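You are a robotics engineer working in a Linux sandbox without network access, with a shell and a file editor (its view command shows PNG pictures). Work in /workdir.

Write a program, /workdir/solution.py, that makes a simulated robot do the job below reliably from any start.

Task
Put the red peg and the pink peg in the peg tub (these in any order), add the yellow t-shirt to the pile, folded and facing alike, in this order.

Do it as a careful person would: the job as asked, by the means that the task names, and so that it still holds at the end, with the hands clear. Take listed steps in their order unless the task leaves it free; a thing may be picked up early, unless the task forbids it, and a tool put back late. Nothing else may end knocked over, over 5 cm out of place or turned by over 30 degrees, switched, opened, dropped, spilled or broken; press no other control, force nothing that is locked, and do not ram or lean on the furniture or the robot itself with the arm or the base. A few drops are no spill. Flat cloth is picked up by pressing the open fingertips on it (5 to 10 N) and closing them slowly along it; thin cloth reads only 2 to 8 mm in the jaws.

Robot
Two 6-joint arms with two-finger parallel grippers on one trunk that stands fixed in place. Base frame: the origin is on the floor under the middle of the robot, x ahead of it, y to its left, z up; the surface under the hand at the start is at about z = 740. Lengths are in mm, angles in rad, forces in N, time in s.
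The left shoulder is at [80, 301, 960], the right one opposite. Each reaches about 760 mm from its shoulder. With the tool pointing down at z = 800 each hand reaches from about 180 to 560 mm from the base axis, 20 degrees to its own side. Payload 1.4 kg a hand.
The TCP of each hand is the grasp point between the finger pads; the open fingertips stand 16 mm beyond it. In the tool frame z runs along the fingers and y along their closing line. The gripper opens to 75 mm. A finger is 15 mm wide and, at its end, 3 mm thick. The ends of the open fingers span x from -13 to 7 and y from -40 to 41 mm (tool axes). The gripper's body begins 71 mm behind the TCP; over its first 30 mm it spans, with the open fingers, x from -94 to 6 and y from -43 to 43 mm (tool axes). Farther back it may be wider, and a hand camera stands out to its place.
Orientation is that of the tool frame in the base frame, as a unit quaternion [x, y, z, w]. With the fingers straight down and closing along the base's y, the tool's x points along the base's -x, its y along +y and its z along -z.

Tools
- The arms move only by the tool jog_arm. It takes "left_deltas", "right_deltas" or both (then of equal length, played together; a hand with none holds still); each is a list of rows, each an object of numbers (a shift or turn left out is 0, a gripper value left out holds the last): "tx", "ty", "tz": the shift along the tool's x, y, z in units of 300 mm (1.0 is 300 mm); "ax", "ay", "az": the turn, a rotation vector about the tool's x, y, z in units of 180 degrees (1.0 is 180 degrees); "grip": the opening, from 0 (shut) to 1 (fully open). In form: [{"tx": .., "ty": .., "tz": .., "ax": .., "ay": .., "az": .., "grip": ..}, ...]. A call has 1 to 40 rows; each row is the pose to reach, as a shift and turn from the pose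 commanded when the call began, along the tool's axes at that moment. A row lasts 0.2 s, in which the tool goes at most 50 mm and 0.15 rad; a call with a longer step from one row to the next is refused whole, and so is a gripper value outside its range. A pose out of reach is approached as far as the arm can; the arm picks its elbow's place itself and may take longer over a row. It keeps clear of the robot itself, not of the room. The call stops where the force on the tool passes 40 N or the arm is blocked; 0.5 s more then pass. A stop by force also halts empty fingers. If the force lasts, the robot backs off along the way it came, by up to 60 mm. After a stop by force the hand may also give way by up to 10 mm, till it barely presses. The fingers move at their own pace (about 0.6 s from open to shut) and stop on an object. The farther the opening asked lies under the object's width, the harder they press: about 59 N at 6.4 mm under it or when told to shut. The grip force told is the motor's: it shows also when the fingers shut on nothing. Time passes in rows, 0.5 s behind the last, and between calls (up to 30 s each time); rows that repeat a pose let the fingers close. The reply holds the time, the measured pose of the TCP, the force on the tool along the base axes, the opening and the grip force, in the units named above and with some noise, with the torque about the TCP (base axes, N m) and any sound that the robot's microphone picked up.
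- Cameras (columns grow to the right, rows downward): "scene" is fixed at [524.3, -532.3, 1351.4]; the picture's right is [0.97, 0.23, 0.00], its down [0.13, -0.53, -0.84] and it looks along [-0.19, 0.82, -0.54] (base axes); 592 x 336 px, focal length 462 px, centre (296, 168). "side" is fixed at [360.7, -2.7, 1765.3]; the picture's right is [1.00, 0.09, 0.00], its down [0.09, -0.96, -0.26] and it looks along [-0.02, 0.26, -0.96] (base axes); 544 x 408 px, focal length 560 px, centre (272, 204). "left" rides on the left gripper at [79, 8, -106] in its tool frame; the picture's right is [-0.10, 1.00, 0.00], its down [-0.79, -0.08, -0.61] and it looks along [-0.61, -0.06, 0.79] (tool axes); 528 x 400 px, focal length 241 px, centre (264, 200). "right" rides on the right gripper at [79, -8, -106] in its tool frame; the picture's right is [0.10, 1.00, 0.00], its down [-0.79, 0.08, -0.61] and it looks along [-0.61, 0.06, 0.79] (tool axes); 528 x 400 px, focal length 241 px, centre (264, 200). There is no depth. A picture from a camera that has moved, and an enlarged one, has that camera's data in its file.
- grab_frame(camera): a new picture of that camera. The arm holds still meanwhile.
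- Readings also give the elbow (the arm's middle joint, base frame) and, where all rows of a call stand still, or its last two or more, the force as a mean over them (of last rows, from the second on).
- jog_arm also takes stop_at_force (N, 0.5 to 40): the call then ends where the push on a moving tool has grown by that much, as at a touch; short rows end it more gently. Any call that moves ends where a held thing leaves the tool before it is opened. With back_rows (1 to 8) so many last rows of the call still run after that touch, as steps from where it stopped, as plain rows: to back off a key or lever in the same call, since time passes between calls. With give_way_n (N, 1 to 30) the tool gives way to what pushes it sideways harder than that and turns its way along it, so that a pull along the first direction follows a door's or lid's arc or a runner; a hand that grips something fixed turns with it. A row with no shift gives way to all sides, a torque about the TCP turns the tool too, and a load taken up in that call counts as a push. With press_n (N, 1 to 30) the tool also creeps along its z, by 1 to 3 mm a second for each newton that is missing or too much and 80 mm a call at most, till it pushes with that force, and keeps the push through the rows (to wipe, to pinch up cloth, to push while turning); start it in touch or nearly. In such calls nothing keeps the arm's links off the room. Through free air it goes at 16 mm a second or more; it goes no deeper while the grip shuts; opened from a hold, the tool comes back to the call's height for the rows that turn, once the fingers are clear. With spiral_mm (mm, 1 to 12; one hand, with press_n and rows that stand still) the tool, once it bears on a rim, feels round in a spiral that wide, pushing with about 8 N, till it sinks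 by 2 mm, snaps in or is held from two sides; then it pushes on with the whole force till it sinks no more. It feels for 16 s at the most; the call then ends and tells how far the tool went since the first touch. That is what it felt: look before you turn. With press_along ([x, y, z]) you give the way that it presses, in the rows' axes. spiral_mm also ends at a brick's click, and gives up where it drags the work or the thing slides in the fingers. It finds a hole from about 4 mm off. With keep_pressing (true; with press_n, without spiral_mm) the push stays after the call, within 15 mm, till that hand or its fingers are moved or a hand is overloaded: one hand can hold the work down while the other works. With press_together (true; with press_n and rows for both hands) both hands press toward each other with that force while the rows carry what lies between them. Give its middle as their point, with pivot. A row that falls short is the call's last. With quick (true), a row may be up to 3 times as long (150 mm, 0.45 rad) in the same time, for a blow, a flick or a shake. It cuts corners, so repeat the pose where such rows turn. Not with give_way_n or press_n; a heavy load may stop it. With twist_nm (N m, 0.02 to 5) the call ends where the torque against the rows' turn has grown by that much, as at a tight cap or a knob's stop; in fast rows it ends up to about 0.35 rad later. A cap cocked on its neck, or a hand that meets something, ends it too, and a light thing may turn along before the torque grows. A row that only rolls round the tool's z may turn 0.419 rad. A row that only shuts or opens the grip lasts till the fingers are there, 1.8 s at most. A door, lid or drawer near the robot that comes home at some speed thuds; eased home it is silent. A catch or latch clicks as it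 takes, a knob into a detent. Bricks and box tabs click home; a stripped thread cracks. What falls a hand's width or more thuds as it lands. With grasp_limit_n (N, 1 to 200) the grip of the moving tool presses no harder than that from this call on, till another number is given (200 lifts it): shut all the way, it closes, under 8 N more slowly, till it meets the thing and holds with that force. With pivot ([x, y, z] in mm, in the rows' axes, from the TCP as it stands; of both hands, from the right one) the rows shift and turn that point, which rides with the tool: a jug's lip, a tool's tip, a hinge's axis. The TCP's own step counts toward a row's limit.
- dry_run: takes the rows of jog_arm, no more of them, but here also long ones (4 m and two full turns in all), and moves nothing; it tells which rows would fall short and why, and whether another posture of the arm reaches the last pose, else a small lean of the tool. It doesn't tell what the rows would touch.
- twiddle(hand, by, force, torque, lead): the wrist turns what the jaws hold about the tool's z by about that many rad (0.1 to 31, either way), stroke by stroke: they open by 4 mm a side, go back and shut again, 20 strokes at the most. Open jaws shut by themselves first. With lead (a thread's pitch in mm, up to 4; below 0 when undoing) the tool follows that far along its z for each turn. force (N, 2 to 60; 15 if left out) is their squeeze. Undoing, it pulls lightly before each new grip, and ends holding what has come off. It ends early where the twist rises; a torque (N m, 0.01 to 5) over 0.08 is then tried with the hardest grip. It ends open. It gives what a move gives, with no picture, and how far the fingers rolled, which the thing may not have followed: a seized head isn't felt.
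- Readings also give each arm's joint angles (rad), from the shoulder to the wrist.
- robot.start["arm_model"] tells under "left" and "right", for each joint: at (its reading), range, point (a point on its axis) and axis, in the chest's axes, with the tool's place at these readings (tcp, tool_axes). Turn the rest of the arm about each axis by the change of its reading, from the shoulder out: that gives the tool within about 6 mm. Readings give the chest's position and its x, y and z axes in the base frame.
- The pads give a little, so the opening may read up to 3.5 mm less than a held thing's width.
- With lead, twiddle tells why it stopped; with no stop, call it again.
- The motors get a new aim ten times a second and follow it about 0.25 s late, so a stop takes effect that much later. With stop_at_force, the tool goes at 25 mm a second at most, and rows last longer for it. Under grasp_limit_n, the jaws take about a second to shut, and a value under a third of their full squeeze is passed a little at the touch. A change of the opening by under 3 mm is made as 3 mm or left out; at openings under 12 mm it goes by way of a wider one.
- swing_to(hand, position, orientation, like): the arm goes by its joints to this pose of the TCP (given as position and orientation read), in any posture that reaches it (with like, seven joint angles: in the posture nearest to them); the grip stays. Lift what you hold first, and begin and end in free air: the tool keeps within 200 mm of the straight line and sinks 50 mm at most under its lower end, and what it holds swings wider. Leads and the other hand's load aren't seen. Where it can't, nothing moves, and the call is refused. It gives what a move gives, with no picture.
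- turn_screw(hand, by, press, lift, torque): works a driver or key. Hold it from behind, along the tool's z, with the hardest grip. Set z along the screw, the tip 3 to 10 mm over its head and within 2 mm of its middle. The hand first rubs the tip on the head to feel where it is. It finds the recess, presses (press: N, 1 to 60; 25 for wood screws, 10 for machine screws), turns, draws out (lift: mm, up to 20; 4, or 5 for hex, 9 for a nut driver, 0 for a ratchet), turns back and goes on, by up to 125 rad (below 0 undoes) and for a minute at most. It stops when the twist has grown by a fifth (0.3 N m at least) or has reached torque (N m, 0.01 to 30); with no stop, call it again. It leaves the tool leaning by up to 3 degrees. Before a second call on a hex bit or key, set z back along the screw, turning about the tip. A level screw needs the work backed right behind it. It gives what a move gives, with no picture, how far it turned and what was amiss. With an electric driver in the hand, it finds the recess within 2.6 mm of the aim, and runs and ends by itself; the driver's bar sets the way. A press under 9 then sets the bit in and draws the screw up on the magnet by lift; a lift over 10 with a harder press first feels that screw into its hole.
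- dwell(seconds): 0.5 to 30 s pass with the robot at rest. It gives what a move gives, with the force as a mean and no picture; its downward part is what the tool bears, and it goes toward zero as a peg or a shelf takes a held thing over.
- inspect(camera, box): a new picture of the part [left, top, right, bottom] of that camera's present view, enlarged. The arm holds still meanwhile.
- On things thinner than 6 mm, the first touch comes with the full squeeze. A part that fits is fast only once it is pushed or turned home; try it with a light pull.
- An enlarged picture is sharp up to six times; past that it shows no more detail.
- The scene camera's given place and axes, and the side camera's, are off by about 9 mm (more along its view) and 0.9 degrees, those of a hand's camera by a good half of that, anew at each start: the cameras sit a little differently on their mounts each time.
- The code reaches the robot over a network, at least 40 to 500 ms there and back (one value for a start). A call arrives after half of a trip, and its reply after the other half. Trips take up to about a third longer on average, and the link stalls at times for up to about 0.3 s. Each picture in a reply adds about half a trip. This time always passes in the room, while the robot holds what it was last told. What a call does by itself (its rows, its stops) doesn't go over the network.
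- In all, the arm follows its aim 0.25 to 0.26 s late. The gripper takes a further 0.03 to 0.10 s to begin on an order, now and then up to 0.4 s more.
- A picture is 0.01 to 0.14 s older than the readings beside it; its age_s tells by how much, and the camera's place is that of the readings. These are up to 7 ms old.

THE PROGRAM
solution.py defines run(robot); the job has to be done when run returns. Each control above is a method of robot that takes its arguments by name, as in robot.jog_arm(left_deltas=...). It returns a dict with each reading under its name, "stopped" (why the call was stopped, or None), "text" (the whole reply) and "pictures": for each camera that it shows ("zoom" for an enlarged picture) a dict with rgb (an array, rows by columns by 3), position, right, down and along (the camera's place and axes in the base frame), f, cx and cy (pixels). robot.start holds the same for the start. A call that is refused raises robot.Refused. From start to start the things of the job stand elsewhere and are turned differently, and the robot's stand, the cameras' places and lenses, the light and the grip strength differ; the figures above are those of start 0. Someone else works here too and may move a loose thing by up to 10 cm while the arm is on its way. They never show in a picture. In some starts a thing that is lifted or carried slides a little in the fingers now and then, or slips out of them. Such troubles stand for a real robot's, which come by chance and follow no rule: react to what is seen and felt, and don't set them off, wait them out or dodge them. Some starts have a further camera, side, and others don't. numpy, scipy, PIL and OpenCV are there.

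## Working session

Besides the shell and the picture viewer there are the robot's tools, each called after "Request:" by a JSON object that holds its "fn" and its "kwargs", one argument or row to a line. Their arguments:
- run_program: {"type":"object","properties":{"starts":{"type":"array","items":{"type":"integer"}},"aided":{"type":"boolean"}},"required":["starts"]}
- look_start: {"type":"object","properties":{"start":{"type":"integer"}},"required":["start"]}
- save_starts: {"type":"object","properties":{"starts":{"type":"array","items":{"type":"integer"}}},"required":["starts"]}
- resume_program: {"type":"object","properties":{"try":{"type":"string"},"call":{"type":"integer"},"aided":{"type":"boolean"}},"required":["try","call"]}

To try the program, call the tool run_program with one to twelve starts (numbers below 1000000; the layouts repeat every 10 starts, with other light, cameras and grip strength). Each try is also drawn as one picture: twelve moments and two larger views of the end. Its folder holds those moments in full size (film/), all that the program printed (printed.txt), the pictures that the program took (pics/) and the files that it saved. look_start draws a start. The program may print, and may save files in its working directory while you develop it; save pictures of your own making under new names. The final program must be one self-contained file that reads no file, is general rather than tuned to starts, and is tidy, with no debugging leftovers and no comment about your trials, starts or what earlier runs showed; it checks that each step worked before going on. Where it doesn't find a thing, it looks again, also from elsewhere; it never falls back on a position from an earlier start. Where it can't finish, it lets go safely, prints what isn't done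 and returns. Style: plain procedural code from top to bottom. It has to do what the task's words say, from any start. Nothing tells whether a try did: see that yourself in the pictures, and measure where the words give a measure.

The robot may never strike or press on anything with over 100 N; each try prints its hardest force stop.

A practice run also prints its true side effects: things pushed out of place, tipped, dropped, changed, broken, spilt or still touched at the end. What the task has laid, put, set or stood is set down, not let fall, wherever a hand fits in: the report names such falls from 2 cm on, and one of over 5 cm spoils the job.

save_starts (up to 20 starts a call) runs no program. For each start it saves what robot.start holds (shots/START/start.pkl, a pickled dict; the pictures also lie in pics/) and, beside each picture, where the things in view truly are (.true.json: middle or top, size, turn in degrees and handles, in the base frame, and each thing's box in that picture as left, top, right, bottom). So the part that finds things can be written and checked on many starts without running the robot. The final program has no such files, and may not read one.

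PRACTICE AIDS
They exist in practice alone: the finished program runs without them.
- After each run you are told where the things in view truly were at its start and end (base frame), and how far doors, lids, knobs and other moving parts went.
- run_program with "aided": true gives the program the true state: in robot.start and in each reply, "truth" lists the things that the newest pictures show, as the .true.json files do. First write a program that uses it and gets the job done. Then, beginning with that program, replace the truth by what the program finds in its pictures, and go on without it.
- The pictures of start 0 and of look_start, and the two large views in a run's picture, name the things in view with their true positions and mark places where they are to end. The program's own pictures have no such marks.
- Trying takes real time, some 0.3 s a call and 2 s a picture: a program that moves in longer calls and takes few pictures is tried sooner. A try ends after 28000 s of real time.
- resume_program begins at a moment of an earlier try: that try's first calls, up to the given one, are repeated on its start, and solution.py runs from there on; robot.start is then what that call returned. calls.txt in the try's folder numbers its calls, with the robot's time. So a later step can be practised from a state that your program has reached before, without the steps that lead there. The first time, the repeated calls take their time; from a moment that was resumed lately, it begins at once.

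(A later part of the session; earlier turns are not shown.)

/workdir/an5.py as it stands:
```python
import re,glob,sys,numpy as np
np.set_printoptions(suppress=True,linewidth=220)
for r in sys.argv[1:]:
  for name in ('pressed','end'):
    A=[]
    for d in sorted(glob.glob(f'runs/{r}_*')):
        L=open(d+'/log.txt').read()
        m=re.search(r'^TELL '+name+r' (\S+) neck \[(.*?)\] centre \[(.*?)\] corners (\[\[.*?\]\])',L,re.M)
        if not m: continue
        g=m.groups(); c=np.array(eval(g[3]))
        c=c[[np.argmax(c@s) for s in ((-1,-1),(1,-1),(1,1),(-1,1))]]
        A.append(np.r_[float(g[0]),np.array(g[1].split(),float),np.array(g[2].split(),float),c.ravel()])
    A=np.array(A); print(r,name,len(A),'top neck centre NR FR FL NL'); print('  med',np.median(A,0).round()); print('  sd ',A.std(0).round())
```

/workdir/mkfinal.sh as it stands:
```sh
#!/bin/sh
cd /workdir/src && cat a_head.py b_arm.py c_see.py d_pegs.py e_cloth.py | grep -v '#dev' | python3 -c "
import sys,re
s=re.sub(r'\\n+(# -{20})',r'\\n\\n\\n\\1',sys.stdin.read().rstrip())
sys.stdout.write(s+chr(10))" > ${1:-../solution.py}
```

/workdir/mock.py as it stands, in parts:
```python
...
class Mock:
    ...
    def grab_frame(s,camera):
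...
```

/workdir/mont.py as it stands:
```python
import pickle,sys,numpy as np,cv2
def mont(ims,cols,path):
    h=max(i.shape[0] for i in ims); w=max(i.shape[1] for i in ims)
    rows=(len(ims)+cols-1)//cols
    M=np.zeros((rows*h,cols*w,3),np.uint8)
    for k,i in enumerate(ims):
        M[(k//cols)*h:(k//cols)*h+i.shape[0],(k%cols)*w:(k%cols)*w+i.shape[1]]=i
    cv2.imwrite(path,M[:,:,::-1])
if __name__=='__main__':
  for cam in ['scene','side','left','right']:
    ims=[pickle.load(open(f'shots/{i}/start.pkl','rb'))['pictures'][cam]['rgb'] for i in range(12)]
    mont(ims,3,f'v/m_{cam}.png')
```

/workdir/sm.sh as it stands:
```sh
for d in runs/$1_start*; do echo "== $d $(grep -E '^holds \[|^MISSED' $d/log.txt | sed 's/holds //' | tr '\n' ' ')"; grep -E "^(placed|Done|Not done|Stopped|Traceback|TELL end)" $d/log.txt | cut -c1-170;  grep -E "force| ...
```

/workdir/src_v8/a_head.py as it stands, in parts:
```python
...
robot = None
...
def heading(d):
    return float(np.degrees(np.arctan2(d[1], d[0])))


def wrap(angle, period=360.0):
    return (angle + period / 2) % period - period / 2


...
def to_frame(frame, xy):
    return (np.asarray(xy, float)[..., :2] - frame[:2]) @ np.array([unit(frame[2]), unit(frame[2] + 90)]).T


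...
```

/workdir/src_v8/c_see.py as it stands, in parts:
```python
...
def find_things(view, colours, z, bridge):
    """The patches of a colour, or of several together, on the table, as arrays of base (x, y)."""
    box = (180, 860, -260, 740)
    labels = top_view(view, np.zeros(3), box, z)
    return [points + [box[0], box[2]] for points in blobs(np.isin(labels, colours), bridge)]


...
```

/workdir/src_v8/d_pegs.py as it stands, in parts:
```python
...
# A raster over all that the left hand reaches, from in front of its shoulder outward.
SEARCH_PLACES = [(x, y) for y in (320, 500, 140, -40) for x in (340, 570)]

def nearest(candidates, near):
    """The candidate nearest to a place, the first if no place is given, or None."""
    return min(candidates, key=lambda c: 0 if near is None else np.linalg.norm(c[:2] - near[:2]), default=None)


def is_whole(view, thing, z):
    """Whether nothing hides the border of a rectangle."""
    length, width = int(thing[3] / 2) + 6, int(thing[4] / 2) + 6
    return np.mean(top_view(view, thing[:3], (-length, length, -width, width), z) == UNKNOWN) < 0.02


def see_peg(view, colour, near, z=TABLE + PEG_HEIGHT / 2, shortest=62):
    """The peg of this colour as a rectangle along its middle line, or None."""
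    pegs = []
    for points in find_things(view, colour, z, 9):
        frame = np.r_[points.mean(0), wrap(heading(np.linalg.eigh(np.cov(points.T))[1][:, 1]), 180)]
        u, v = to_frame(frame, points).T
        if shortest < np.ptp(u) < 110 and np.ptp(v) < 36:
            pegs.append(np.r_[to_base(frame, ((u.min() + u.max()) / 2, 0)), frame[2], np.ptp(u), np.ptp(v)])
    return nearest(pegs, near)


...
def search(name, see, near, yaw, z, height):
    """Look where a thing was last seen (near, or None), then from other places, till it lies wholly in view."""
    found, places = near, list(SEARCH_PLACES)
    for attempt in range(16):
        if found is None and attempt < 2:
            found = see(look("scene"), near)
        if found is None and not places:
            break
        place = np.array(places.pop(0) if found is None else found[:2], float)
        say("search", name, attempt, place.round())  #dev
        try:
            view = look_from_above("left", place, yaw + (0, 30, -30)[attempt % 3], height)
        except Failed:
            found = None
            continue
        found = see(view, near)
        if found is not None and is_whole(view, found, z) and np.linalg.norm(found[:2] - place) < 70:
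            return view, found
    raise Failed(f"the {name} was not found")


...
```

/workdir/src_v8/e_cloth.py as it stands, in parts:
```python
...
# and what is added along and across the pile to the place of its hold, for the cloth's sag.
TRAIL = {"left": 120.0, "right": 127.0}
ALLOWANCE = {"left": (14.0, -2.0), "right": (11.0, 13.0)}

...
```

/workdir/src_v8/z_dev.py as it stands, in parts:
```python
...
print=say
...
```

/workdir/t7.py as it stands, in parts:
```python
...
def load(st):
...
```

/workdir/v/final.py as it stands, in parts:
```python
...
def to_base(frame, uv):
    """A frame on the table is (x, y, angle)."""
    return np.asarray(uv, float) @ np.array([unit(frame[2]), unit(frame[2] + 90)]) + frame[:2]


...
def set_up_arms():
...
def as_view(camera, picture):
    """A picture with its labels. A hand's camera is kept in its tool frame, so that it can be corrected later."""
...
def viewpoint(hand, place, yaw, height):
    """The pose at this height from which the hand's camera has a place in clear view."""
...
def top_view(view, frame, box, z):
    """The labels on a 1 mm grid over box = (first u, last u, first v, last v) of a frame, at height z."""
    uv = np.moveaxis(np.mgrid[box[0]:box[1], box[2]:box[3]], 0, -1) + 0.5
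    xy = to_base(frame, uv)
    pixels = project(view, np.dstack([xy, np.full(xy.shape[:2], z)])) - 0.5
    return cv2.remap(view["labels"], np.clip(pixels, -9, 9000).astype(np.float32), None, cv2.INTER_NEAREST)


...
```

Request:
{"fn": "run_program", "kwargs": {
  "starts": [124,140,141,142,145,146,147,148],
  "aided": true
}}

```text
start 124: the program ran to its end; ended at 386 s after 197 calls; force stops 0; side effects: none; picture: runs/046_start124/film.png
truly, at the start (base frame, mm): red peg middle [295.0, 330.0, 748.0], turned 8.0 degrees; peg tub middle [663.0, 443.0, 757.0], turned 142.0 degrees; pink peg middle [411.0, 286.0, 748.0], turned -7.0 degrees; yellow t-shirt middle [491.0, 100.0, 742.0], its own corners (two of the hem, then the upper outer ends) [[259.0, -67.0, 742.0], [260.0, 266.0, 742.0], [606.0, 352.0, 743.0], [606.0, -153.0, 743.0]], the middle of its top edge [694.0, 100.0, 742.0], 100% lying open; folded blue t-shirt middle [403.0, 480.0, 771.0], turned -81.0 degrees; folded white t-shirt middle [403.0, 489.0, 750.0], turned -84.0 degrees; side panel middle [285.0, -295.0, 768.0], turned -90.0 degrees; side panel middle [337.0, -295.0, 768.0], turned -90.0 degrees; green roof middle [425.0, -291.0, 750.0], turned -90.0 degrees
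truly, at the end (base frame, mm): red peg middle [671.0, 456.0, 752.0], turned -42.0 degrees; peg tub middle [664.0, 443.0, 757.0], turned 142.0 degrees; pink peg middle [648.0, 442.0, 752.0], turned -33.0 degrees; yellow t-shirt middle [397.0, 481.0, 794.0], its own corners (two of the hem, then the upper outer ends) [[483.0, 521.0, 783.0], [487.0, 472.0, 796.0], [427.0, 536.0, 804.0], [410.0, 562.0, 801.0]], the middle of its top edge [509.0, 499.0, 783.0], 27% lying open; side panel middle [285.0, -295.0, 768.0], turned -90.0 degrees; side panel middle [337.0, -295.0, 768.0], turned -90.0 degrees; long bench middle [295.0, -450.0, 749.0], turned -90.0 degrees; folded blue t-shirt middle [404.0, 476.0, 771.0], turned -81.0 degrees; folded white t-shirt middle [407.0, 480.0, 750.0], turned -83.0 degrees; green roof middle [425.0, -291.0, 750.0], turned -90.0 degrees; long bench middle [295.0, -565.0, 749.0], turned -90.0 degrees; floor board middle [548.0, -395.0, 779.0], turned -90.0 degrees; driver seat middle [295.0, -660.0, 757.0], turned -90.0 degrees; windscreen frame middle [295.0, -715.0, 768.0], turned -90.0 degrees

start 140: the program ran to its end; ended at 367 s after 190 calls; force stops 0; side effects: none; picture: runs/046_start140/film.png
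truly, at the start (base frame, mm): red peg middle [286.0, 262.0, 748.0], turned -32.0 degrees; peg tub middle [622.0, 402.0, 757.0], turned -75.0 degrees; pink peg middle [454.0, 266.0, 748.0], turned -16.0 degrees; yellow t-shirt middle [491.0, 50.0, 742.0], its own corners (two of the hem, then the upper outer ends) [[259.0, -117.0, 742.0], [260.0, 216.0, 742.0], [606.0, 302.0, 743.0], [606.0, -203.0, 743.0]], the middle of its top edge [694.0, 50.0, 742.0], 100% lying open; folded blue t-shirt middle [376.0, 452.0, 771.0], turned -88.0 degrees; folded white t-shirt middle [374.0, 456.0, 750.0], turned -91.0 degrees; side panel middle [285.0, -345.0, 768.0], turned -90.0 degrees; side panel middle [337.0, -345.0, 768.0], turned -90.0 degrees; green roof middle [425.0, -341.0, 750.0], turned -90.0 degrees
truly, at the end (base frame, mm): red peg middle [640.0, 412.0, 752.0], turned 104.0 degrees; peg tub middle [622.0, 402.0, 757.0], turned -75.0 degrees; pink peg middle [616.0, 403.0, 752.0], turned 106.0 degrees; yellow t-shirt middle [381.0, 452.0, 793.0], its own corners (two of the hem, then the upper outer ends) [[484.0, 481.0, 783.0], [455.0, 429.0, 790.0], [421.0, 505.0, 804.0], [413.0, 535.0, 802.0]], the middle of its top edge [495.0, 453.0, 780.0], 27% lying open; side panel middle [285.0, -345.0, 768.0], turned -90.0 degrees; side panel middle [337.0, -345.0, 768.0], turned -90.0 degrees; folded blue t-shirt middle [378.0, 448.0, 771.0], turned -87.0 degrees; folded white t-shirt middle [380.0, 451.0, 750.0], turned -87.0 degrees; long bench middle [295.0, -500.0, 749.0], turned -90.0 degrees; green roof middle [425.0, -341.0, 750.0], turned -90.0 degrees; long bench middle [295.0, -615.0, 749.0], turned -90.0 degrees; floor board middle [548.0, -445.0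, 779.0], turned -90.0 degrees; driver seat middle [295.0, -710.0, 757.0], turned -90.0 degrees; windscreen frame middle [295.0, -765.0, 768.0], turned -90.0 degrees

start 141: the program ran to its end; ended at 100 s after 75 calls; force stops 0; side effects: none; picture: runs/046_start141/film.png
truly, at the start (base frame, mm): red peg middle [249.0, 363.0, 748.0], turned 19.0 degrees; peg tub middle [612.0, 552.0, 757.0], turned 76.0 degrees; pink peg middle [387.0, 326.0, 748.0], turned 36.0 degrees; yellow t-shirt middle [441.0, 100.0, 742.0], its own corners (two of the hem, then the upper outer ends) [[209.0, -67.0, 742.0], [210.0, 266.0, 742.0], [556.0, 352.0, 743.0], [556.0, -153.0, 743.0]], the middle of its top edge [644.0, 100.0, 742.0], 100% lying open; folded blue t-shirt middle [378.0, 548.0, 771.0], turned -101.0 degrees; folded white t-shirt middle [376.0, 548.0, 750.0], turned -104.0 degrees; side panel middle [287.0, -295.0, 768.0], turned -90.0 degrees; side panel middle [235.0, -295.0, 768.0], turned -90.0 degrees; green roof middle [375.0, -291.0, 750.0], turned -90.0 degrees
truly, at the end (base frame, mm): red peg middle [249.0, 363.0, 748.0], turned 19.0 degrees; peg tub middle [612.0, 552.0, 757.0], turned 76.0 degrees; pink peg middle [387.0, 326.0, 748.0], turned 36.0 degrees; yellow t-shirt middle [441.0, 100.0, 742.0], its own corners (two of the hem, then the upper outer ends) [[209.0, -67.0, 742.0], [210.0, 266.0, 742.0], [556.0, 352.0, 743.0], [556.0, -153.0, 743.0]], the middle of its top edge [644.0, 100.0, 742.0], 100% lying open; side panel middle [287.0, -295.0, 768.0], turned -90.0 degrees; side panel middle [235.0, -295.0, 768.0], turned -90.0 degrees; long bench middle [245.0, -450.0, 749.0], turned -90.0 degrees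; green roof middle [375.0, -291.0, 750.0], turned -90.0 degrees; folded blue t-shirt middle [378.0, 548.0, 771.0], turned -101.0 degrees; long bench middle [245.0, -565.0, 749.0], turned -90.0 degrees; folded white t-shirt middle [376.0, 548.0, 750.0], turned -104.0 degrees; floor board middle [498.0, -395.0, 779.0], turned -90.0 degrees; driver seat middle [245.0, -660.0, 757.0], turned -90.0 degrees; leaflet middle [643.0, -560.0, 873.0], turned -90.0 degrees

start 142: the program ran to its end; ended at 399 s after 202 calls; force stops 0; side effects: none; picture: runs/046_start142/film.png
truly, at the start (base frame, mm): red peg middle [305.0, 283.0, 748.0], turned 0.0 degrees; peg tub middle [717.0, 515.0, 757.0], turned -89.0 degrees; pink peg middle [313.0, 244.0, 748.0], turned -3.0 degrees; yellow t-shirt middle [491.0, 50.0, 742.0], its own corners (two of the hem, then the upper outer ends) [[259.0, -117.0, 742.0], [260.0, 216.0, 742.0], [606.0, 302.0, 743.0], [606.0, -203.0, 743.0]], the middle of its top edge [694.0, 50.0, 742.0], 100% lying open; folded blue t-shirt middle [401.0, 462.0, 771.0], turned -86.0 degrees; folded white t-shirt middle [402.0, 468.0, 750.0], turned -89.0 degrees; side panel middle [285.0, -345.0, 768.0], turned -90.0 degrees; side panel middle [337.0, -345.0, 768.0], turned -90.0 degrees; green roof middle [425.0, -341.0, 750.0], turned -90.0 degrees
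truly, at the end (base frame, mm): red peg middle [720.0, 513.0, 752.0], turned 105.0 degrees; peg tub middle [703.0, 512.0, 757.0], turned -85.0 degrees; pink peg middle [695.0, 516.0, 752.0], turned 98.0 degrees; yellow t-shirt middle [399.0, 468.0, 794.0], its own corners (two of the hem, then the upper outer ends) [[498.0, 485.0, 783.0], [477.0, 427.0, 794.0], [439.0, 525.0, 801.0], [418.0, 547.0, 792.0]], the middle of its top edge [510.0, 489.0, 789.0], 27% lying open; side panel middle [285.0, -345.0, 768.0], turned -90.0 degrees; side panel middle [337.0, -345.0, 768.0], turned -90.0 degrees; folded blue t-shirt middle [406.0, 454.0, 771.0], turned -83.0 degrees; folded white t-shirt middle [407.0, 460.0, 750.0], turned -84.0 degrees; long bench middle [295.0, -500.0, 749.0], turned -90.0 degrees; green roof middle [425.0, -341.0, 750.0], turned -90.0 degrees; long bench middle [295.0, -615.0, 749.0], turned -90.0 degrees; floor board middle [548.0, -445.0, 779.0], turned -90.0 degrees; driver seat middle [295.0, -710.0, 757.0], turned -90.0 degrees

start 145: the program ran to its end; ended at 398 s after 201 calls; force stops 0; side effects: none; picture: runs/046_start145/film.png
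truly, at the start (base frame, mm): red peg middle [303.0, 308.0, 748.0], turned 7.0 degrees; peg tub middle [664.0, 557.0, 757.0], turned -90.0 degrees; pink peg middle [409.0, 339.0, 748.0], turned 17.0 degrees; yellow t-shirt middle [491.0, 100.0, 742.0], its own corners (two of the hem, then the upper outer ends) [[259.0, -67.0, 742.0], [260.0, 266.0, 742.0], [606.0, 352.0, 743.0], [606.0, -153.0, 743.0]], the middle of its top edge [694.0, 100.0, 742.0], 100% lying open; folded blue t-shirt middle [373.0, 487.0, 771.0], turned -89.0 degrees; folded white t-shirt middle [371.0, 490.0, 750.0], turned -91.0 degrees; side panel middle [285.0, -295.0, 768.0], turned -90.0 degrees; side panel middle [337.0, -295.0, 768.0], turned -90.0 degrees; green roof middle [425.0, -291.0, 750.0], turned -90.0 degrees
truly, at the end (base frame, mm): red peg middle [668.0, 555.0, 752.0], turned 91.0 degrees; peg tub middle [650.0, 551.0, 757.0], turned -88.0 degrees; pink peg middle [627.0, 554.0, 753.0], turned 99.0 degrees; yellow t-shirt middle [363.0, 489.0, 793.0], its own corners (two of the hem, then the upper outer ends) [[459.0, 536.0, 783.0], [449.0, 458.0, 791.0], [404.0, 542.0, 802.0], [386.0, 574.0, 803.0]], the middle of its top edge [479.0, 493.0, 783.0], 29% lying open; side panel middle [285.0, -295.0, 768.0], turned -90.0 degrees; side panel middle [337.0, -295.0, 768.0], turned -90.0 degrees; long bench middle [295.0, -450.0, 749.0], turned -90.0 degrees; folded blue t-shirt middle [371.0, 484.0, 771.0], turned -86.0 degrees; folded white t-shirt middle [372.0, 486.0, 750.0], turned -87.0 degrees; green roof middle [425.0, -291.0, 750.0], turned -90.0 degrees; long bench middle [295.0, -565.0, 749.0], turned -90.0 degrees; floor board middle [548.0, -395.0, 779.0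], turned -90.0 degrees; driver seat middle [295.0, -660.0, 757.0], turned -90.0 degrees; windscreen frame middle [295.0, -715.0, 768.0], turned -90.0 degrees

start 146: the program ran to its end; ended at 367 s after 189 calls; force stops 0; side effects: none; picture: runs/046_start146/film.png
truly, at the start (base frame, mm): red peg middle [276.0, 341.0, 748.0], turned -11.0 degrees; peg tub middle [609.0, 493.0, 757.0], turned -164.0 degrees; pink peg middle [375.0, 341.0, 748.0], turned 0.0 degrees; yellow t-shirt middle [441.0, 150.0, 742.0], its own corners (two of the hem, then the upper outer ends) [[210.0, -17.0, 742.0], [210.0, 316.0, 742.0], [556.0, 402.0, 743.0], [556.0, -103.0, 743.0]], the middle of its top edge [644.0, 150.0, 742.0], 100% lying open; folded blue t-shirt middle [351.0, 541.0, 771.0], turned -90.0 degrees; folded white t-shirt middle [349.0, 543.0, 750.0], turned -93.0 degrees; side panel middle [287.0, -245.0, 768.0], turned -90.0 degrees; side panel middle [235.0, -245.0, 768.0], turned -90.0 degrees; green roof middle [375.0, -241.0, 750.0], turned -90.0 degrees
truly, at the end (base frame, mm): red peg middle [603.0, 509.0, 752.0], turned 16.0 degrees; peg tub middle [610.0, 493.0, 757.0], turned -164.0 degrees; pink peg middle [608.0, 486.0, 753.0], turned 16.0 degrees; yellow t-shirt middle [356.0, 551.0, 793.0], its own corners (two of the hem, then the upper outer ends) [[441.0, 564.0, 783.0], [452.0, 517.0, 791.0], [399.0, 601.0, 804.0], [390.0, 622.0, 808.0]], the middle of its top edge [473.0, 544.0, 783.0], 29% lying open; long bench middle [245.0, -400.0, 749.0], turned -90.0 degrees; side panel middle [287.0, -245.0, 768.0], turned -90.0 degrees; side panel middle [235.0, -245.0, 768.0], turned -90.0 degrees; long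 bench middle [245.0, -515.0, 749.0], turned -90.0 degrees; green roof middle [375.0, -241.0, 750.0], turned -90.0 degrees; folded blue t-shirt middle [366.0, 537.0, 771.0], turned -92.0 degrees; folded white t-shirt middle [366.0, 523.0, 750.0], turned -95.0 degrees; floor board middle [498.0, -345.0, 779.0], turned -90.0 degrees; driver seat middle [245.0, -610.0, 757.0], turned -90.0 degrees; windscreen frame middle [245.0, -665.0, 768.0], turned -90.0 degrees; leaflet middle [643.0, -510.0, 873.0], turned -90.0 degrees

start 147: the program ran to its end; ended at 396 s after 190 calls; force stops 0; side effects: none; picture: runs/046_start147/film.png
truly, at the start (base frame, mm): red peg middle [326.0, 288.0, 748.0], turned -3.0 degrees; peg tub middle [620.0, 589.0, 757.0], turned 71.0 degrees; pink peg middle [446.0, 307.0, 748.0], turned 21.0 degrees; yellow t-shirt middle [491.0, 100.0, 742.0], its own corners (two of the hem, then the upper outer ends) [[259.0, -67.0, 742.0], [260.0, 266.0, 742.0], [606.0, 352.0, 743.0], [606.0, -153.0, 743.0]], the middle of its top edge [694.0, 100.0, 742.0], 100% lying open; folded blue t-shirt middle [386.0, 492.0, 771.0], turned -81.0 degrees; side panel middle [285.0, -295.0, 768.0], turned -90.0 degrees; side panel middle [337.0, -295.0, 768.0], turned -90.0 degrees; folded white t-shirt middle [385.0, 501.0, 750.0], turned -83.0 degrees; green roof middle [425.0, -291.0, 750.0], turned -90.0 degrees
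truly, at the end (base frame, mm): red peg middle [630.0, 580.0, 752.0], turned 70.0 degrees; peg tub middle [617.0, 587.0, 757.0], turned 72.0 degrees; pink peg middle [610.0, 589.0, 752.0], turned 62.0 degrees; yellow t-shirt middle [378.0, 492.0, 793.0], its own corners (two of the hem, then the upper outer ends) [[460.0, 521.0, 783.0], [457.0, 455.0, 793.0], [410.0, 548.0, 800.0], [390.0, 570.0, 792.0]], the middle of its top edge [494.0, 523.0, 783.0], 28% lying open; side panel middle [285.0, -295.0, 768.0], turned -90.0 degrees; side panel middle [337.0, -295.0, 768.0], turned -90.0 degrees; long bench middle [295.0, -450.0, 749.0], turned -90.0 degrees; folded blue t-shirt middle [397.0, 484.0, 771.0], turned -81.0 degrees; folded white t-shirt middle [397.0, 485.0, 750.0], turned -83.0 degrees; green roof middle [425.0, -291.0, 750.0], turned -90.0 degrees; long bench middle [295.0, -565.0, 749.0], turned -90.0 degrees; floor board middle [548.0, -395.0, 779.0], turned -90.0 degrees; driver seat middle [295.0, -660.0, 757.0], turned -90.0 degrees; windscreen frame middle [295.0, -715.0, 768.0], turned -90.0 degrees

start 148: the program ran to its end; ended at 439 s after 208 calls; force stops 0; side effects: none; picture: runs/046_start148/film.png
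truly, at the start (base frame, mm): red peg middle [283.0, 376.0, 748.0], turned -16.0 degrees; peg tub middle [704.0, 443.0, 757.0], turned -6.0 degrees; pink peg middle [418.0, 365.0, 748.0], turned 5.0 degrees; yellow t-shirt middle [491.0, 150.0, 742.0], its own corners (two of the hem, then the upper outer ends) [[260.0, -17.0, 742.0], [260.0, 316.0, 742.0], [606.0, 402.0, 743.0], [606.0, -103.0, 743.0]], the middle of its top edge [694.0, 150.0, 742.0], 100% lying open; side panel middle [285.0, -245.0, 768.0], turned -90.0 degrees; side panel middle [337.0, -245.0, 768.0], turned -90.0 degrees; folded blue t-shirt middle [397.0, 542.0, 771.0], turned -76.0 degrees; folded white t-shirt middle [396.0, 551.0, 750.0], turned -78.0 degrees; green roof middle [425.0, -241.0, 750.0], turned -90.0 degrees
truly, at the end (base frame, mm): red peg middle [710.0, 454.0, 752.0], turned -37.0 degrees; peg tub middle [705.0, 445.0, 757.0], turned -7.0 degrees; pink peg middle [698.0, 437.0, 756.0], turned -32.0 degrees; yellow t-shirt middle [393.0, 540.0, 793.0], its own corners (two of the hem, then the upper outer ends) [[478.0, 591.0, 783.0], [486.0, 520.0, 790.0], [417.0, 601.0, 802.0], [388.0, 621.0, 804.0]], the middle of its top edge [502.0, 578.0, 783.0], 28% lying open; long bench middle [295.0, -400.0, 749.0], turned -90.0 degrees; side panel middle [285.0, -245.0, 768.0], turned -90.0 degrees; side panel middle [337.0, -245.0, 768.0], turned -90.0 degrees; long bench middle [295.0, -515.0, 749.0], turned -90.0 degrees; green roof middle [425.0, -241.0, 750.0], turned -90.0 degrees; folded blue t-shirt middle [405.0, 536.0, 771.0], turned -73.0 degrees; folded white t-shirt middle [405.0, 536.0, 750.0], turned -74.0 degrees; driver seat middle [295.0, -610.0, 757.0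], turned -90.0 degrees; floor board middle [548.0, -345.0, 779.0], turned -90.0 degrees; windscreen frame middle [295.0, -665.0, 768.0], turned -90.0 degrees
```

```bash
cd /workdir && grep -v -E "^  (go|rest):" runs/046_start141/log.txt | cut -c1-170 | tail -42; sh sm.sh 046 | grep -v "^Done" | cut -c1-150; grep -c "^search" runs/046_*/log.txt | tr '\n' ' '
```

```text
  view005_left
  view006_left
  view007_left
  view008_left
  view009_left
  view010_right
  view011_right
  view012_right
  view013_right
  view014_right
calibration [0.9 1.1 1.2 1.3 1.4 0.5 1.2 1.1 1.1 1.4 1.6 0.4] [201.3 101.3  -0.6] [ 0.7 -1.1  0.9 -0.3  0.3 -2.4] [-0.3 -0.   0.2  0.7 -1.  -2.7]
  view015_scene
search pile 0 [396. 536.]
  view016_left
search pile 1 [375. 549.]
  view017_left
  view018_scene
search peg tub 0 [617. 524.]
  view019_left
  view020_scene
search red peg 0 [340. 320.]
  view021_left
  view022_scene
search red peg 1 [401. 309.]
  view023_left
search red peg 2 [570. 320.]
  view024_left
search red peg 3 [340. 500.]
  view025_left
search red peg 4 [570. 500.]
  view026_left
search red peg 5 [340. 140.]
  view027_left
search red peg 6 [570. 140.]
  view028_left
search red peg 7 [340. -40.]
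  view029_left
search red peg 8 [570. -40.]
  view030_left
Stopped: the red peg was not found
Not done: the pegs are not both in the tub; the yellow t-shirt is not on the pile
TELL end 748.0 neck [ 347. -389.] centre [ 147. -428.] corners [[-49, -636], [308, -654], [212, -158], [-111, -309]] ends [[-49, -636], [-111, -309], [212, -158], [308, -
== runs/046_start124 [1.8, 2.4] [2.1, 3.3] [3.0, 2.4] MISSED ['left'] [4.5, 6.9] [8.1, 6.9] 
placed [ 5. -8.  0. -5.]
TELL end 817.0 neck [107.   6.] centre [-6.  6.] corners [[-100, -85], [84, -88], [96, 101], [-108, 81]] ends [[85, 32], [81, -17], [32, 56], [19, 84]
== runs/046_start140 [2.2, 1.9] [1.9, 2.6] [2.2, 2.2] MISSED ['left'] [4.5, 4.5] [4.8, 4.5] 
placed [17.  3. -3. -7.]
TELL end 815.0 neck [117.  -1.] centre [3. 4.] corners [[-95, -86], [95, -90], [112, 95], [-93, 85]] ends [[108, 27], [76, -23], [46, 55], [40, 85]] 0
== runs/046_start141 
Stopped: the red peg was not found
Not done: the pegs are not both in the tub; the yellow t-shirt is not on the pile
TELL end 748.0 neck [ 347. -389.] centre [ 147. -428.] corners [[-49, -636], [308, -654], [212, -158], [-111, -309]] ends [[-49, -636], [-111, -309], 
== runs/046_start142 [1.7, 2.5] [2.1, 3.0] [3.4, 2.1] [7.8, 5.1] 
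placed [ 8.  1. 11. -3.]
TELL end 811.0 neck [107.  22.] centre [-5. 15.] corners [[-102, -70], [95, -71], [109, 92], [-109, 94]] ends [[95, 20], [67, -35], [41, 66], [23, 91]
== runs/046_start145 MISSED ['left'] [1.1, 1.6] [4.0, 1.6] [2.5, 3.1] [3.8, 2.2] MISSED ['left'] [3.9, 6.9] [6.8, 6.9] 
placed [ 7. -5. -5.  2.]
TELL end 816.0 neck [108.   1.] centre [-8.  6.] corners [[-103, -90], [95, -88], [98, 100], [-106, 90]] ends [[91, 46], [76, -31], [37, 56], [21, 89]
== runs/046_start146 [2.2, 2.0] [2.5, 2.7] [2.9, 2.2] [5.0, 4.8] 
placed [-2. -8. -4. -7.]
TELL end 815.0 neck [107.  11.] centre [-10.  14.] corners [[-99, -85], [98, -77], [92, 107], [-121, 93]] ends [[74, 30], [87, -17], [31, 65], [21, 86
== runs/046_start147 [1.9, 2.7] [2.5, 3.4] [2.9, 3.4] [7.3, 6.3] 
placed [-4. -8. -2. -5.]
TELL end 811.0 neck [102.  23.] centre [-18.  11.] corners [[-103, -91], [95, -70], [93, 102], [-121, 91]] ends [[68, 27], [55, -38], [23, 61], [7, 86
== runs/046_start148 [2.4, 2.4] [1.7, 1.7] [2.4, 3.4] [3.4, 2.4] [7.5, 6.1] 
placed [ 4. -8. -4. -6.]
TELL end 814.0 neck [105.  12.] centre [-10.   7.] corners [[-98, -80], [96, -82], [95, 99], [-115, 86]] ends [[86, 31], [73, -39], [30, 59], [9, 86]]
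runs/046_start124/log.txt:10 runs/046_start140/log.txt:9 runs/046_start141/log.txt:12 runs/046_start142/log.txt:14 runs/046_start145/log.txt:9 runs/046_start146/log.txt:9 runs/046_start147/log.txt:10 runs/046_start148/log.txt:9 
```

```bash
cd /workdir && python3 - <<'E'
import pickle,sys,numpy as np,cv2
sys.path.insert(0,'v'); import final_045 as S
from mont import mont
np.set_printoptions(suppress=True,linewidth=200)
pal=np.array([(0,0,0),(200,200,200),(230,200,0),(0,160,0),(255,0,0),(255,120,220),(0,80,255),(90,90,90)],'u1')
ims=[]
for n in (21,23):
    v=pickle.load(open(f'runs/046_start141/view0{n}_left.pkl','rb'))
    ims+= [v['rgb'],pal[v['labels']]]
    for P in S.find_things(v,S.RED,748,9):
        f=np.r_[P.mean(0),S.wrap(S.heading(np.linalg.eigh(np.cov(P.T))[1][:,1]),180)]; print(n,f.round(),np.ptp(S.to_frame(f,P),axis=0).round(),len(P))
mont(ims,2,'v/p.png')
E
grep -h "^search" runs/046_start14[028]/log.txt | cut -c8- | tr '\n' ';'
```

```text
21 [380. 582.  31.] [54. 51.] 2085
21 [268. 372.  24.] [36. 17.] 466
23 [368. 591.  41.] [53. 50.] 2055
pile 0 [374. 457.];peg tub 0 [618. 416.];red peg 0 [286. 270.];peg tub 0 [622. 388.];pink peg 0 [450. 269.];peg tub 0 [623. 390.];pile 0 [374. 448.];pile 0 [408. 244.];pile 0 [376. 448.];pile 0 [407. 477.];pile 1 [381. 460.];peg tub 0 [340. 320.];peg tub 1 [570. 320.];peg tub 2 [340. 500.];peg tub 3 [570. 500.];peg tub 4 [695. 513.];red peg 0 [340. 320.];peg tub 0 [696. 510.];pink peg 0 [315. 266.];peg tub 0 [687. 511.];pile 0 [379. 460.];pile 0 [412. 244.];pile 0 [380. 460.];pile 0 [398. 544.];peg tub 0 [707. 452.];red peg 0 [283. 377.];peg tub 0 [700. 429.];pink peg 0 [419. 366.];peg tub 0 [706. 433.];pile 0 [396. 533.];pile 0 [413. 259.];pile 0 [397. 533.];
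```

View /workdir/v/p.png

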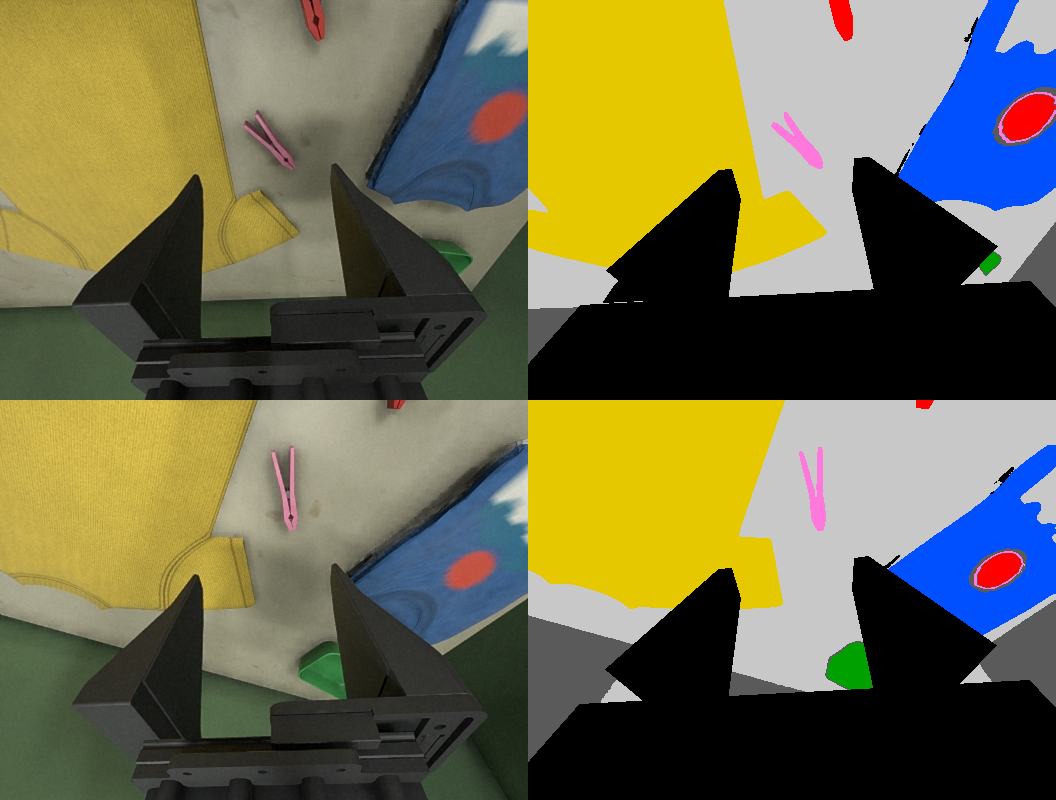

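```bash
cd /workdir && python3 an5.py 046 && python3 - <<'E'
import glob,re,numpy as np,collections
np.set_printoptions(suppress=True,linewidth=200)
S=collections.defaultdict(list)
for d in sorted(glob.glob('runs/038_*')+glob.glob('runs/044_*')+glob.glob('runs/046_*')):
    k=0; prev=None
    for l in open(d+'/log.txt'):
        if re.match(r'holds \[',l): k+=1
        if re.match(r'  (press_down|pinch):',l):
            cur={h:(np.array(p.split(),float),np.array(e.split(),float),np.array(F.split(),float),float(w)) for h,p,e,F,w in re.findall(r'\|(\w) \[(.*?)\] e\[(.*?)\] F\[(.*?)\] w(\S+)',l)}
            if l.startswith('  pinch') and prev and all(c[3]<12 for c in cur.values()):
                for h in cur: S[k,h].append((prev[h][0][2],np.linalg.norm(prev[h][2]),cur[h][0][2],np.linalg.norm(cur[h][2])))
            prev=cur
for k in sorted(S):
    A=np.array(S[k]); print(k,len(A),'press z,F / sweep z,F  med',np.median(A,0).round(),'min',A.min(0).round(),'max',A.max(0).round())
E
```

```text
046 pressed 7 top neck centre NR FR FL NL
  med [ 815.  106.   -1.   -8.   -1.  -98.  -97.   96.  -92.   94.   92. -112.   77.]
  sd  [2. 4. 8. 6. 3. 3. 8. 5. 8. 7. 3. 9. 4.]
046 end 8 top neck centre NR FR FL NL
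  med [ 814.  107.    8.   -7.    6. -100.  -86.   95.  -85.   97.  100. -110.   88.]
  sd  [ 22.  79. 132.  51. 145.  17. 183.  71. 190.  38.  85.   8. 132.]
(0, 'l') 36 press z,F / sweep z,F  med [744.  12. 744.   8.] min [741.   9. 740.   6.] max [746.  16. 747.  11.]
(0, 'r') 31 press z,F / sweep z,F  med [737.  10. 738.  16.] min [735.   5. 735.   9.] max [741.  15. 741.  19.]
(1, 'l') 31 press z,F / sweep z,F  med [740.   9. 741.  11.] min [738.   8. 739.   7.] max [745.  14. 747.  16.]
(1, 'r') 31 press z,F / sweep z,F  med [743.  11. 744.  10.] min [736.   7. 737.   8.] max [747.  13. 749.  15.]
(2, 'l') 31 press z,F / sweep z,F  med [743.  12. 743.  11.] min [739.   8. 741.   8.] max [745.  20. 745.  16.]
(2, 'r') 31 press z,F / sweep z,F  med [741.  11. 741.  11.] min [739.   6. 738.   6.] max [744.  14. 745.  13.]
(3, 'l') 46 press z,F / sweep z,F  med [744.  10. 747.  11.] min [742.   8. 742.   7.] max [747.  17. 750.  14.]
(3, 'r') 33 press z,F / sweep z,F  med [744.  10. 746.   9.] min [741.   9. 740.   6.] max [746.  13. 749.  12.]
(4, 'l') 5 press z,F / sweep z,F  med [744.  12. 747.  11.] min [744.  10. 746.   5.] max [746.  14. 748.  13.]
(4, 'r') 3 press z,F / sweep z,F  med [744.  10. 747.   8.] min [743.  10. 747.   8.] max [745.  11. 748.   9.]
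```

```bash
cd /workdir && cat > solution.py <<'E'
def run(robot):
    print(robot.start["text"][:1500])
    for c in ("scene", "left", "right"):
        robot.grab_frame(camera=c)
E
```

```text
(no output)
```

Request:
{"fn": "resume_program", "kwargs": {
  "try": "045_start124",
  "call": 94
}}

```text
start 124: the program ran to its end; ended at 142 s after 3 calls; force stops 1, the hardest at 40 N; side effects: child tee is still touched; picture: runs/047_start124/film.png
truly, at the start (base frame, mm): red peg middle [295.0, 330.0, 748.0], turned 8.0 degrees; peg tub middle [663.0, 443.0, 757.0], turned 142.0 degrees; pink peg middle [411.0, 286.0, 748.0], turned -7.0 degrees; yellow t-shirt middle [491.0, 100.0, 742.0], its own corners (two of the hem, then the upper outer ends) [[259.0, -67.0, 742.0], [260.0, 266.0, 742.0], [606.0, 352.0, 743.0], [606.0, -153.0, 743.0]], the middle of its top edge [694.0, 100.0, 742.0], 100% lying open; folded blue t-shirt middle [403.0, 480.0, 771.0], turned -81.0 degrees; folded white t-shirt middle [403.0, 489.0, 750.0], turned -84.0 degrees; side panel middle [285.0, -295.0, 768.0], turned -90.0 degrees; side panel middle [337.0, -295.0, 768.0], turned -90.0 degrees; green roof middle [425.0, -291.0, 750.0], turned -90.0 degrees
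truly, at the end (base frame, mm): red peg middle [672.0, 455.0, 752.0], turned -39.0 degrees; peg tub middle [665.0, 444.0, 757.0], turned 141.0 degrees; pink peg middle [650.0, 444.0, 752.0], turned -32.0 degrees; yellow t-shirt middle [488.0, 96.0, 742.0], its own corners (two of the hem, then the upper outer ends) [[265.0, -66.0, 742.0], [257.0, 262.0, 742.0], [603.0, 348.0, 743.0], [606.0, -147.0, 745.0]], the middle of its top edge [690.0, 95.0, 742.0], 100% lying open; green roof middle [425.0, -291.0, 750.0], turned -90.0 degrees; floor board middle [548.0, -395.0, 779.0], turned -90.0 degrees; side panel middle [285.0, -295.0, 768.0], turned -90.0 degrees; side panel middle [337.0, -295.0, 768.0], turned -90.0 degrees; long bench middle [295.0, -450.0, 749.0], turned -90.0 degrees; leaflet middle [693.0, -560.0, 873.0], turned -90.0 degrees
time: 141.9
left_position: [298.2, -54.6, 762.4]
left_orientation: [0.412, 0.87, -0.079, 0.259]
left_force: [0.0, -0.2, 1.0]
left_torque: [0.08, 0.08, 0.0]
left_grip_width: 12.9
left_finger_force: 0.2
left_joint angles: [1.026, 0.614, 0.0, 2.021, -0.023, 1.721, 0.103]
left_elbow: [149.1, 152.9, 1176.1]
right_position: [590.8, -149.2, 753.2]
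right_orientation: [-0.094, 0.98, 0.045, 0.168]
right_force: [2.6, 0.2, 1.6]
right_torque: [0.16, -0.08, -0.02]
right_grip_width: 9.6
right_finger_force: 0.0
right_joint angles: [0.262, 1.203, 0.0, 0.852, 0.74, 1.539, 0.075]
right_elbow: [317.1, -231.0, 1055.1]
left joints allow a turn about the tool's z of: [2.269, -0.524]
right joints allow a turn about the tool's z of: [1.92, -2.094]
chest position: [-0.2, 0.1, 960.0]
chest axes: [[1.0, 0.0, 0.0001], [0.0, 1.0, 0.0], [-0.0001, 0.0, 1.0]]
stops so far: 1, the hardest at 40 N
stopped in row 4 (left hand): the force on the tool passed its limit at 40 N (the readings are from after the stop); the commanded pose is now the measured one
```

```bash
cd /workdir && python3 - <<'E'
def edit(p,pairs):
    s=open(p).read()
    for a,b in pairs:
        assert s.count(a)==1,(p,a,s.count(a))
        s=s.replace(a,b)
    open(p,'w').write(s)
edit('src/d_pegs.py',[
("for x in (340, 570)]","for x in (270, 420, 570)]"),
('''    """The peg of this colour as a rectangle along its middle line, or None."""
    pegs = []
''','''    """The peg of this colour as a rectangle along its middle line; else a part of it that is cut off; or None."""
    pegs, parts = [], []
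'''),
('''        if shortest < np.ptp(u) < 110 and np.ptp(v) < 36:
            pegs.append(np.r_[to_base(frame, ((u.min() + u.max()) / 2, 0)), frame[2], np.ptp(u), np.ptp(v)])
    return nearest(pegs, near)
''','''        if np.ptp(u) < 110 and np.ptp(v) < 36:
            patch = np.r_[to_base(frame, ((u.min() + u.max()) / 2, 0)), frame[2], np.ptp(u), np.ptp(v)]
            (pegs if np.ptp(u) > shortest else parts).append(patch)
    return nearest(pegs or [part for part in parts if not is_whole(view, part, z)], near)
'''),
("for attempt in range(16):","for attempt in range(2 * len(SEARCH_PLACES)):"),
])
edit('src/e_cloth.py',[
('TRAIL = {"left": 120.0, "right": 127.0}','TRAIL = {"left": 118.0, "right": 125.0}'),
('ALLOWANCE = {"left": (14.0, -2.0), "right": (11.0, 13.0)}','ALLOWANCE = {"left": (14.0, -4.0), "right": (11.0, 11.0)}'),
])
E
./mkfinal.sh /workdir/v/final.py; cat mock.py | head -40; cat > t13.py <<'E'
import sys,pickle,glob,numpy as np,cv2
sys.path.insert(0,'v'); import final as S
np.set_printoptions(suppress=True,linewidth=200)
for n in (21,23):
    v=pickle.load(open(f'runs/046_start141/view0{n}_left.pkl','rb')); print(n,S.see_peg(v,S.RED,None))
# coverage of the raster
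st=pickle.load(open('shots/1/start.pkl','rb'))
class R: start=st
S.robot=R; S.set_up_arms(); v0=S.as_view('left',st['pictures']['left'])
known=v0['labels']!=S.UNKNOWN; box=(180,760,-200,720)
from mont import mont
ims=[]
for name,yaw,height,z in(('peg',0,900,748),('tub',70,940,775),('pile',10,1010,782)):
  for off in (0,1,2):
    cover=np.zeros((580,920),'u1'); bad=[]
    for k,p in enumerate(S.SEARCH_PLACES):
        try: tip,Rr=S.viewpoint('left',np.array(p,float),yaw+(0,30,-30)[(k+off)%3],height)
        except S.Failed: bad.append(p); continue
        v=dict(v0,link=None,place=tip+Rr@(v0['place']-S.TIP),axes=Rr@v0['axes'],labels=known.astype('u1'))
        m=S.top_view(v,np.zeros(3),box,z); r={'peg':30,'tub':80,'pile':125}[name]
        m=cv2.erode(m,cv2.getStructuringElement(cv2.MORPH_ELLIPSE,(2*r+1,2*r+1)))
        far=np.hypot(*(np.mgrid[180:760,-200:720]-v['place'][:2,None,None]))>(v['place'][2]-z)*1.3
        cover+=(m>0)&~far
    print(name,off,bad); im=cv2.resize(np.dstack([np.minimum(cover,3)*80]*3)[::-1,::-1].astype('u1'),None,fx=.35,fy=.35); cv2.putText(im,name,(4,14),0,.5,(255,0,0)); ims.append(im)
mont(ims,3,'v/p.png')
E
python3 t13.py
```

```text
import pickle,sys,os,numpy as np,cv2,time
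os.makedirs('/tmp/w',exist_ok=True); os.chdir('/tmp/w'); sys.path.insert(0,'/workdir')
import solution as S
from scipy.spatial.transform import Rotation as Rot
POSES=[]
class Mock:
    def __init__(s,i):
        s.start=pickle.load(open(f'/workdir/shots/{i}/start.pkl','rb')); s.t=0; s.shapes=[]; s.minx=999; s.held=3
    def init(s):
        s.q={h:S.joints(h) for h in S.HANDS}; s.c={h:S.chain(h,s.q[h])[:2] for h in S.HANDS}; s.g={h:75 for h in S.HANDS}
    def reply(s):
        r=dict(time=round(s.t,1),stopped=None,text='')
        for h in S.HANDS:
            q=np.zeros(7); q[S.arms[h]['used']]=S.arms[h]['q'] if 0 else s.q[h]; p,R=S.chain(h,s.q[h])[:2]
            r.update({h+'_joint angles':q,h+'_position':p,h+'_orientation':Rot.from_matrix(R).as_quat(),h+'_force':[0,0,0],h+'_grip_width':max(s.g[h],s.held)})
        return r
    def jog_arm(s,**k):
        n=0; got={}
        for h in S.HANDS:
            rows=k.get(h+'_deltas')
            if not rows: continue
            assert len(rows)<=40; n=len(rows); p0,R0=s.c[h]; lp,lR=p0,R0
            for r in rows:
                p=p0+R0@np.array([r['tx'],r['ty'],r['tz']])*300; R=R0@S.rotation(np.array([r['ax'],r['ay'],r['az']])*np.pi)
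                assert np.linalg.norm(p-lp)<=50 and np.linalg.norm(S.rotation_vector(R@lR.T))<=.15; assert 0<=r['grip']<=1
                lp,lR=p,R; s.g[h]=r['grip']*75
                got.setdefault(h,[]).append((p,R,r['grip']))
                cam=p+R@S.CAMERA
                if cam[2]<900 and cam[0]<186: S.say('   !! camera',h,cam.round(),p.round())
            s.c[h]=(p,R); s.last[h]=True
        f=sys._getframe(2); POSES.append((f'{f.f_code.co_name}:{f.f_lineno}',[{h:got[h][i] if h in got else (*s.c[h],s.g[h]/75) for h in S.HANDS} for i in range(n)]))
        s.t+=n*.2+.5; return s.reply()
    def dwell(s,seconds): s.t+=seconds; return s.reply()
    def dry_run(s,**k): return dict(text='ok')
    def grab_frame(s,camera):
        p=s.start['pictures'][camera]
        if camera not in S.HANDS: return dict(pictures={camera:p})
        R0=S.from_quaternion(s.start[camera+'_orientation']); t,R=S.chain(camera,s.q[camera])[:2]; T=R@R0.T
        o=dict(p,position=t+T@(np.array(p['position'])-s.start[camera+'_position']),**{k:T@p[k] for k in('right','down','along')})
        v=dict(link=None,place=o['position'],axes=np.array([o['right'],o['down'],o['along']]).T,f=p['f'],centre=np.array([p['cx'],p['cy']]))
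21 [267.76103382 372.17577599  23.79601859  35.51926555  17.03207823]
23 None
peg 0 []
peg 1 []
peg 2 []
tub 0 [(420, 140), (270, -40), (420, -40)]
tub 1 [(270, -40)]
tub 2 [(570, -40)]
pile 0 [(270, 320)]
pile 1 [(270, 320)]
pile 2 [(270, 320)]
```

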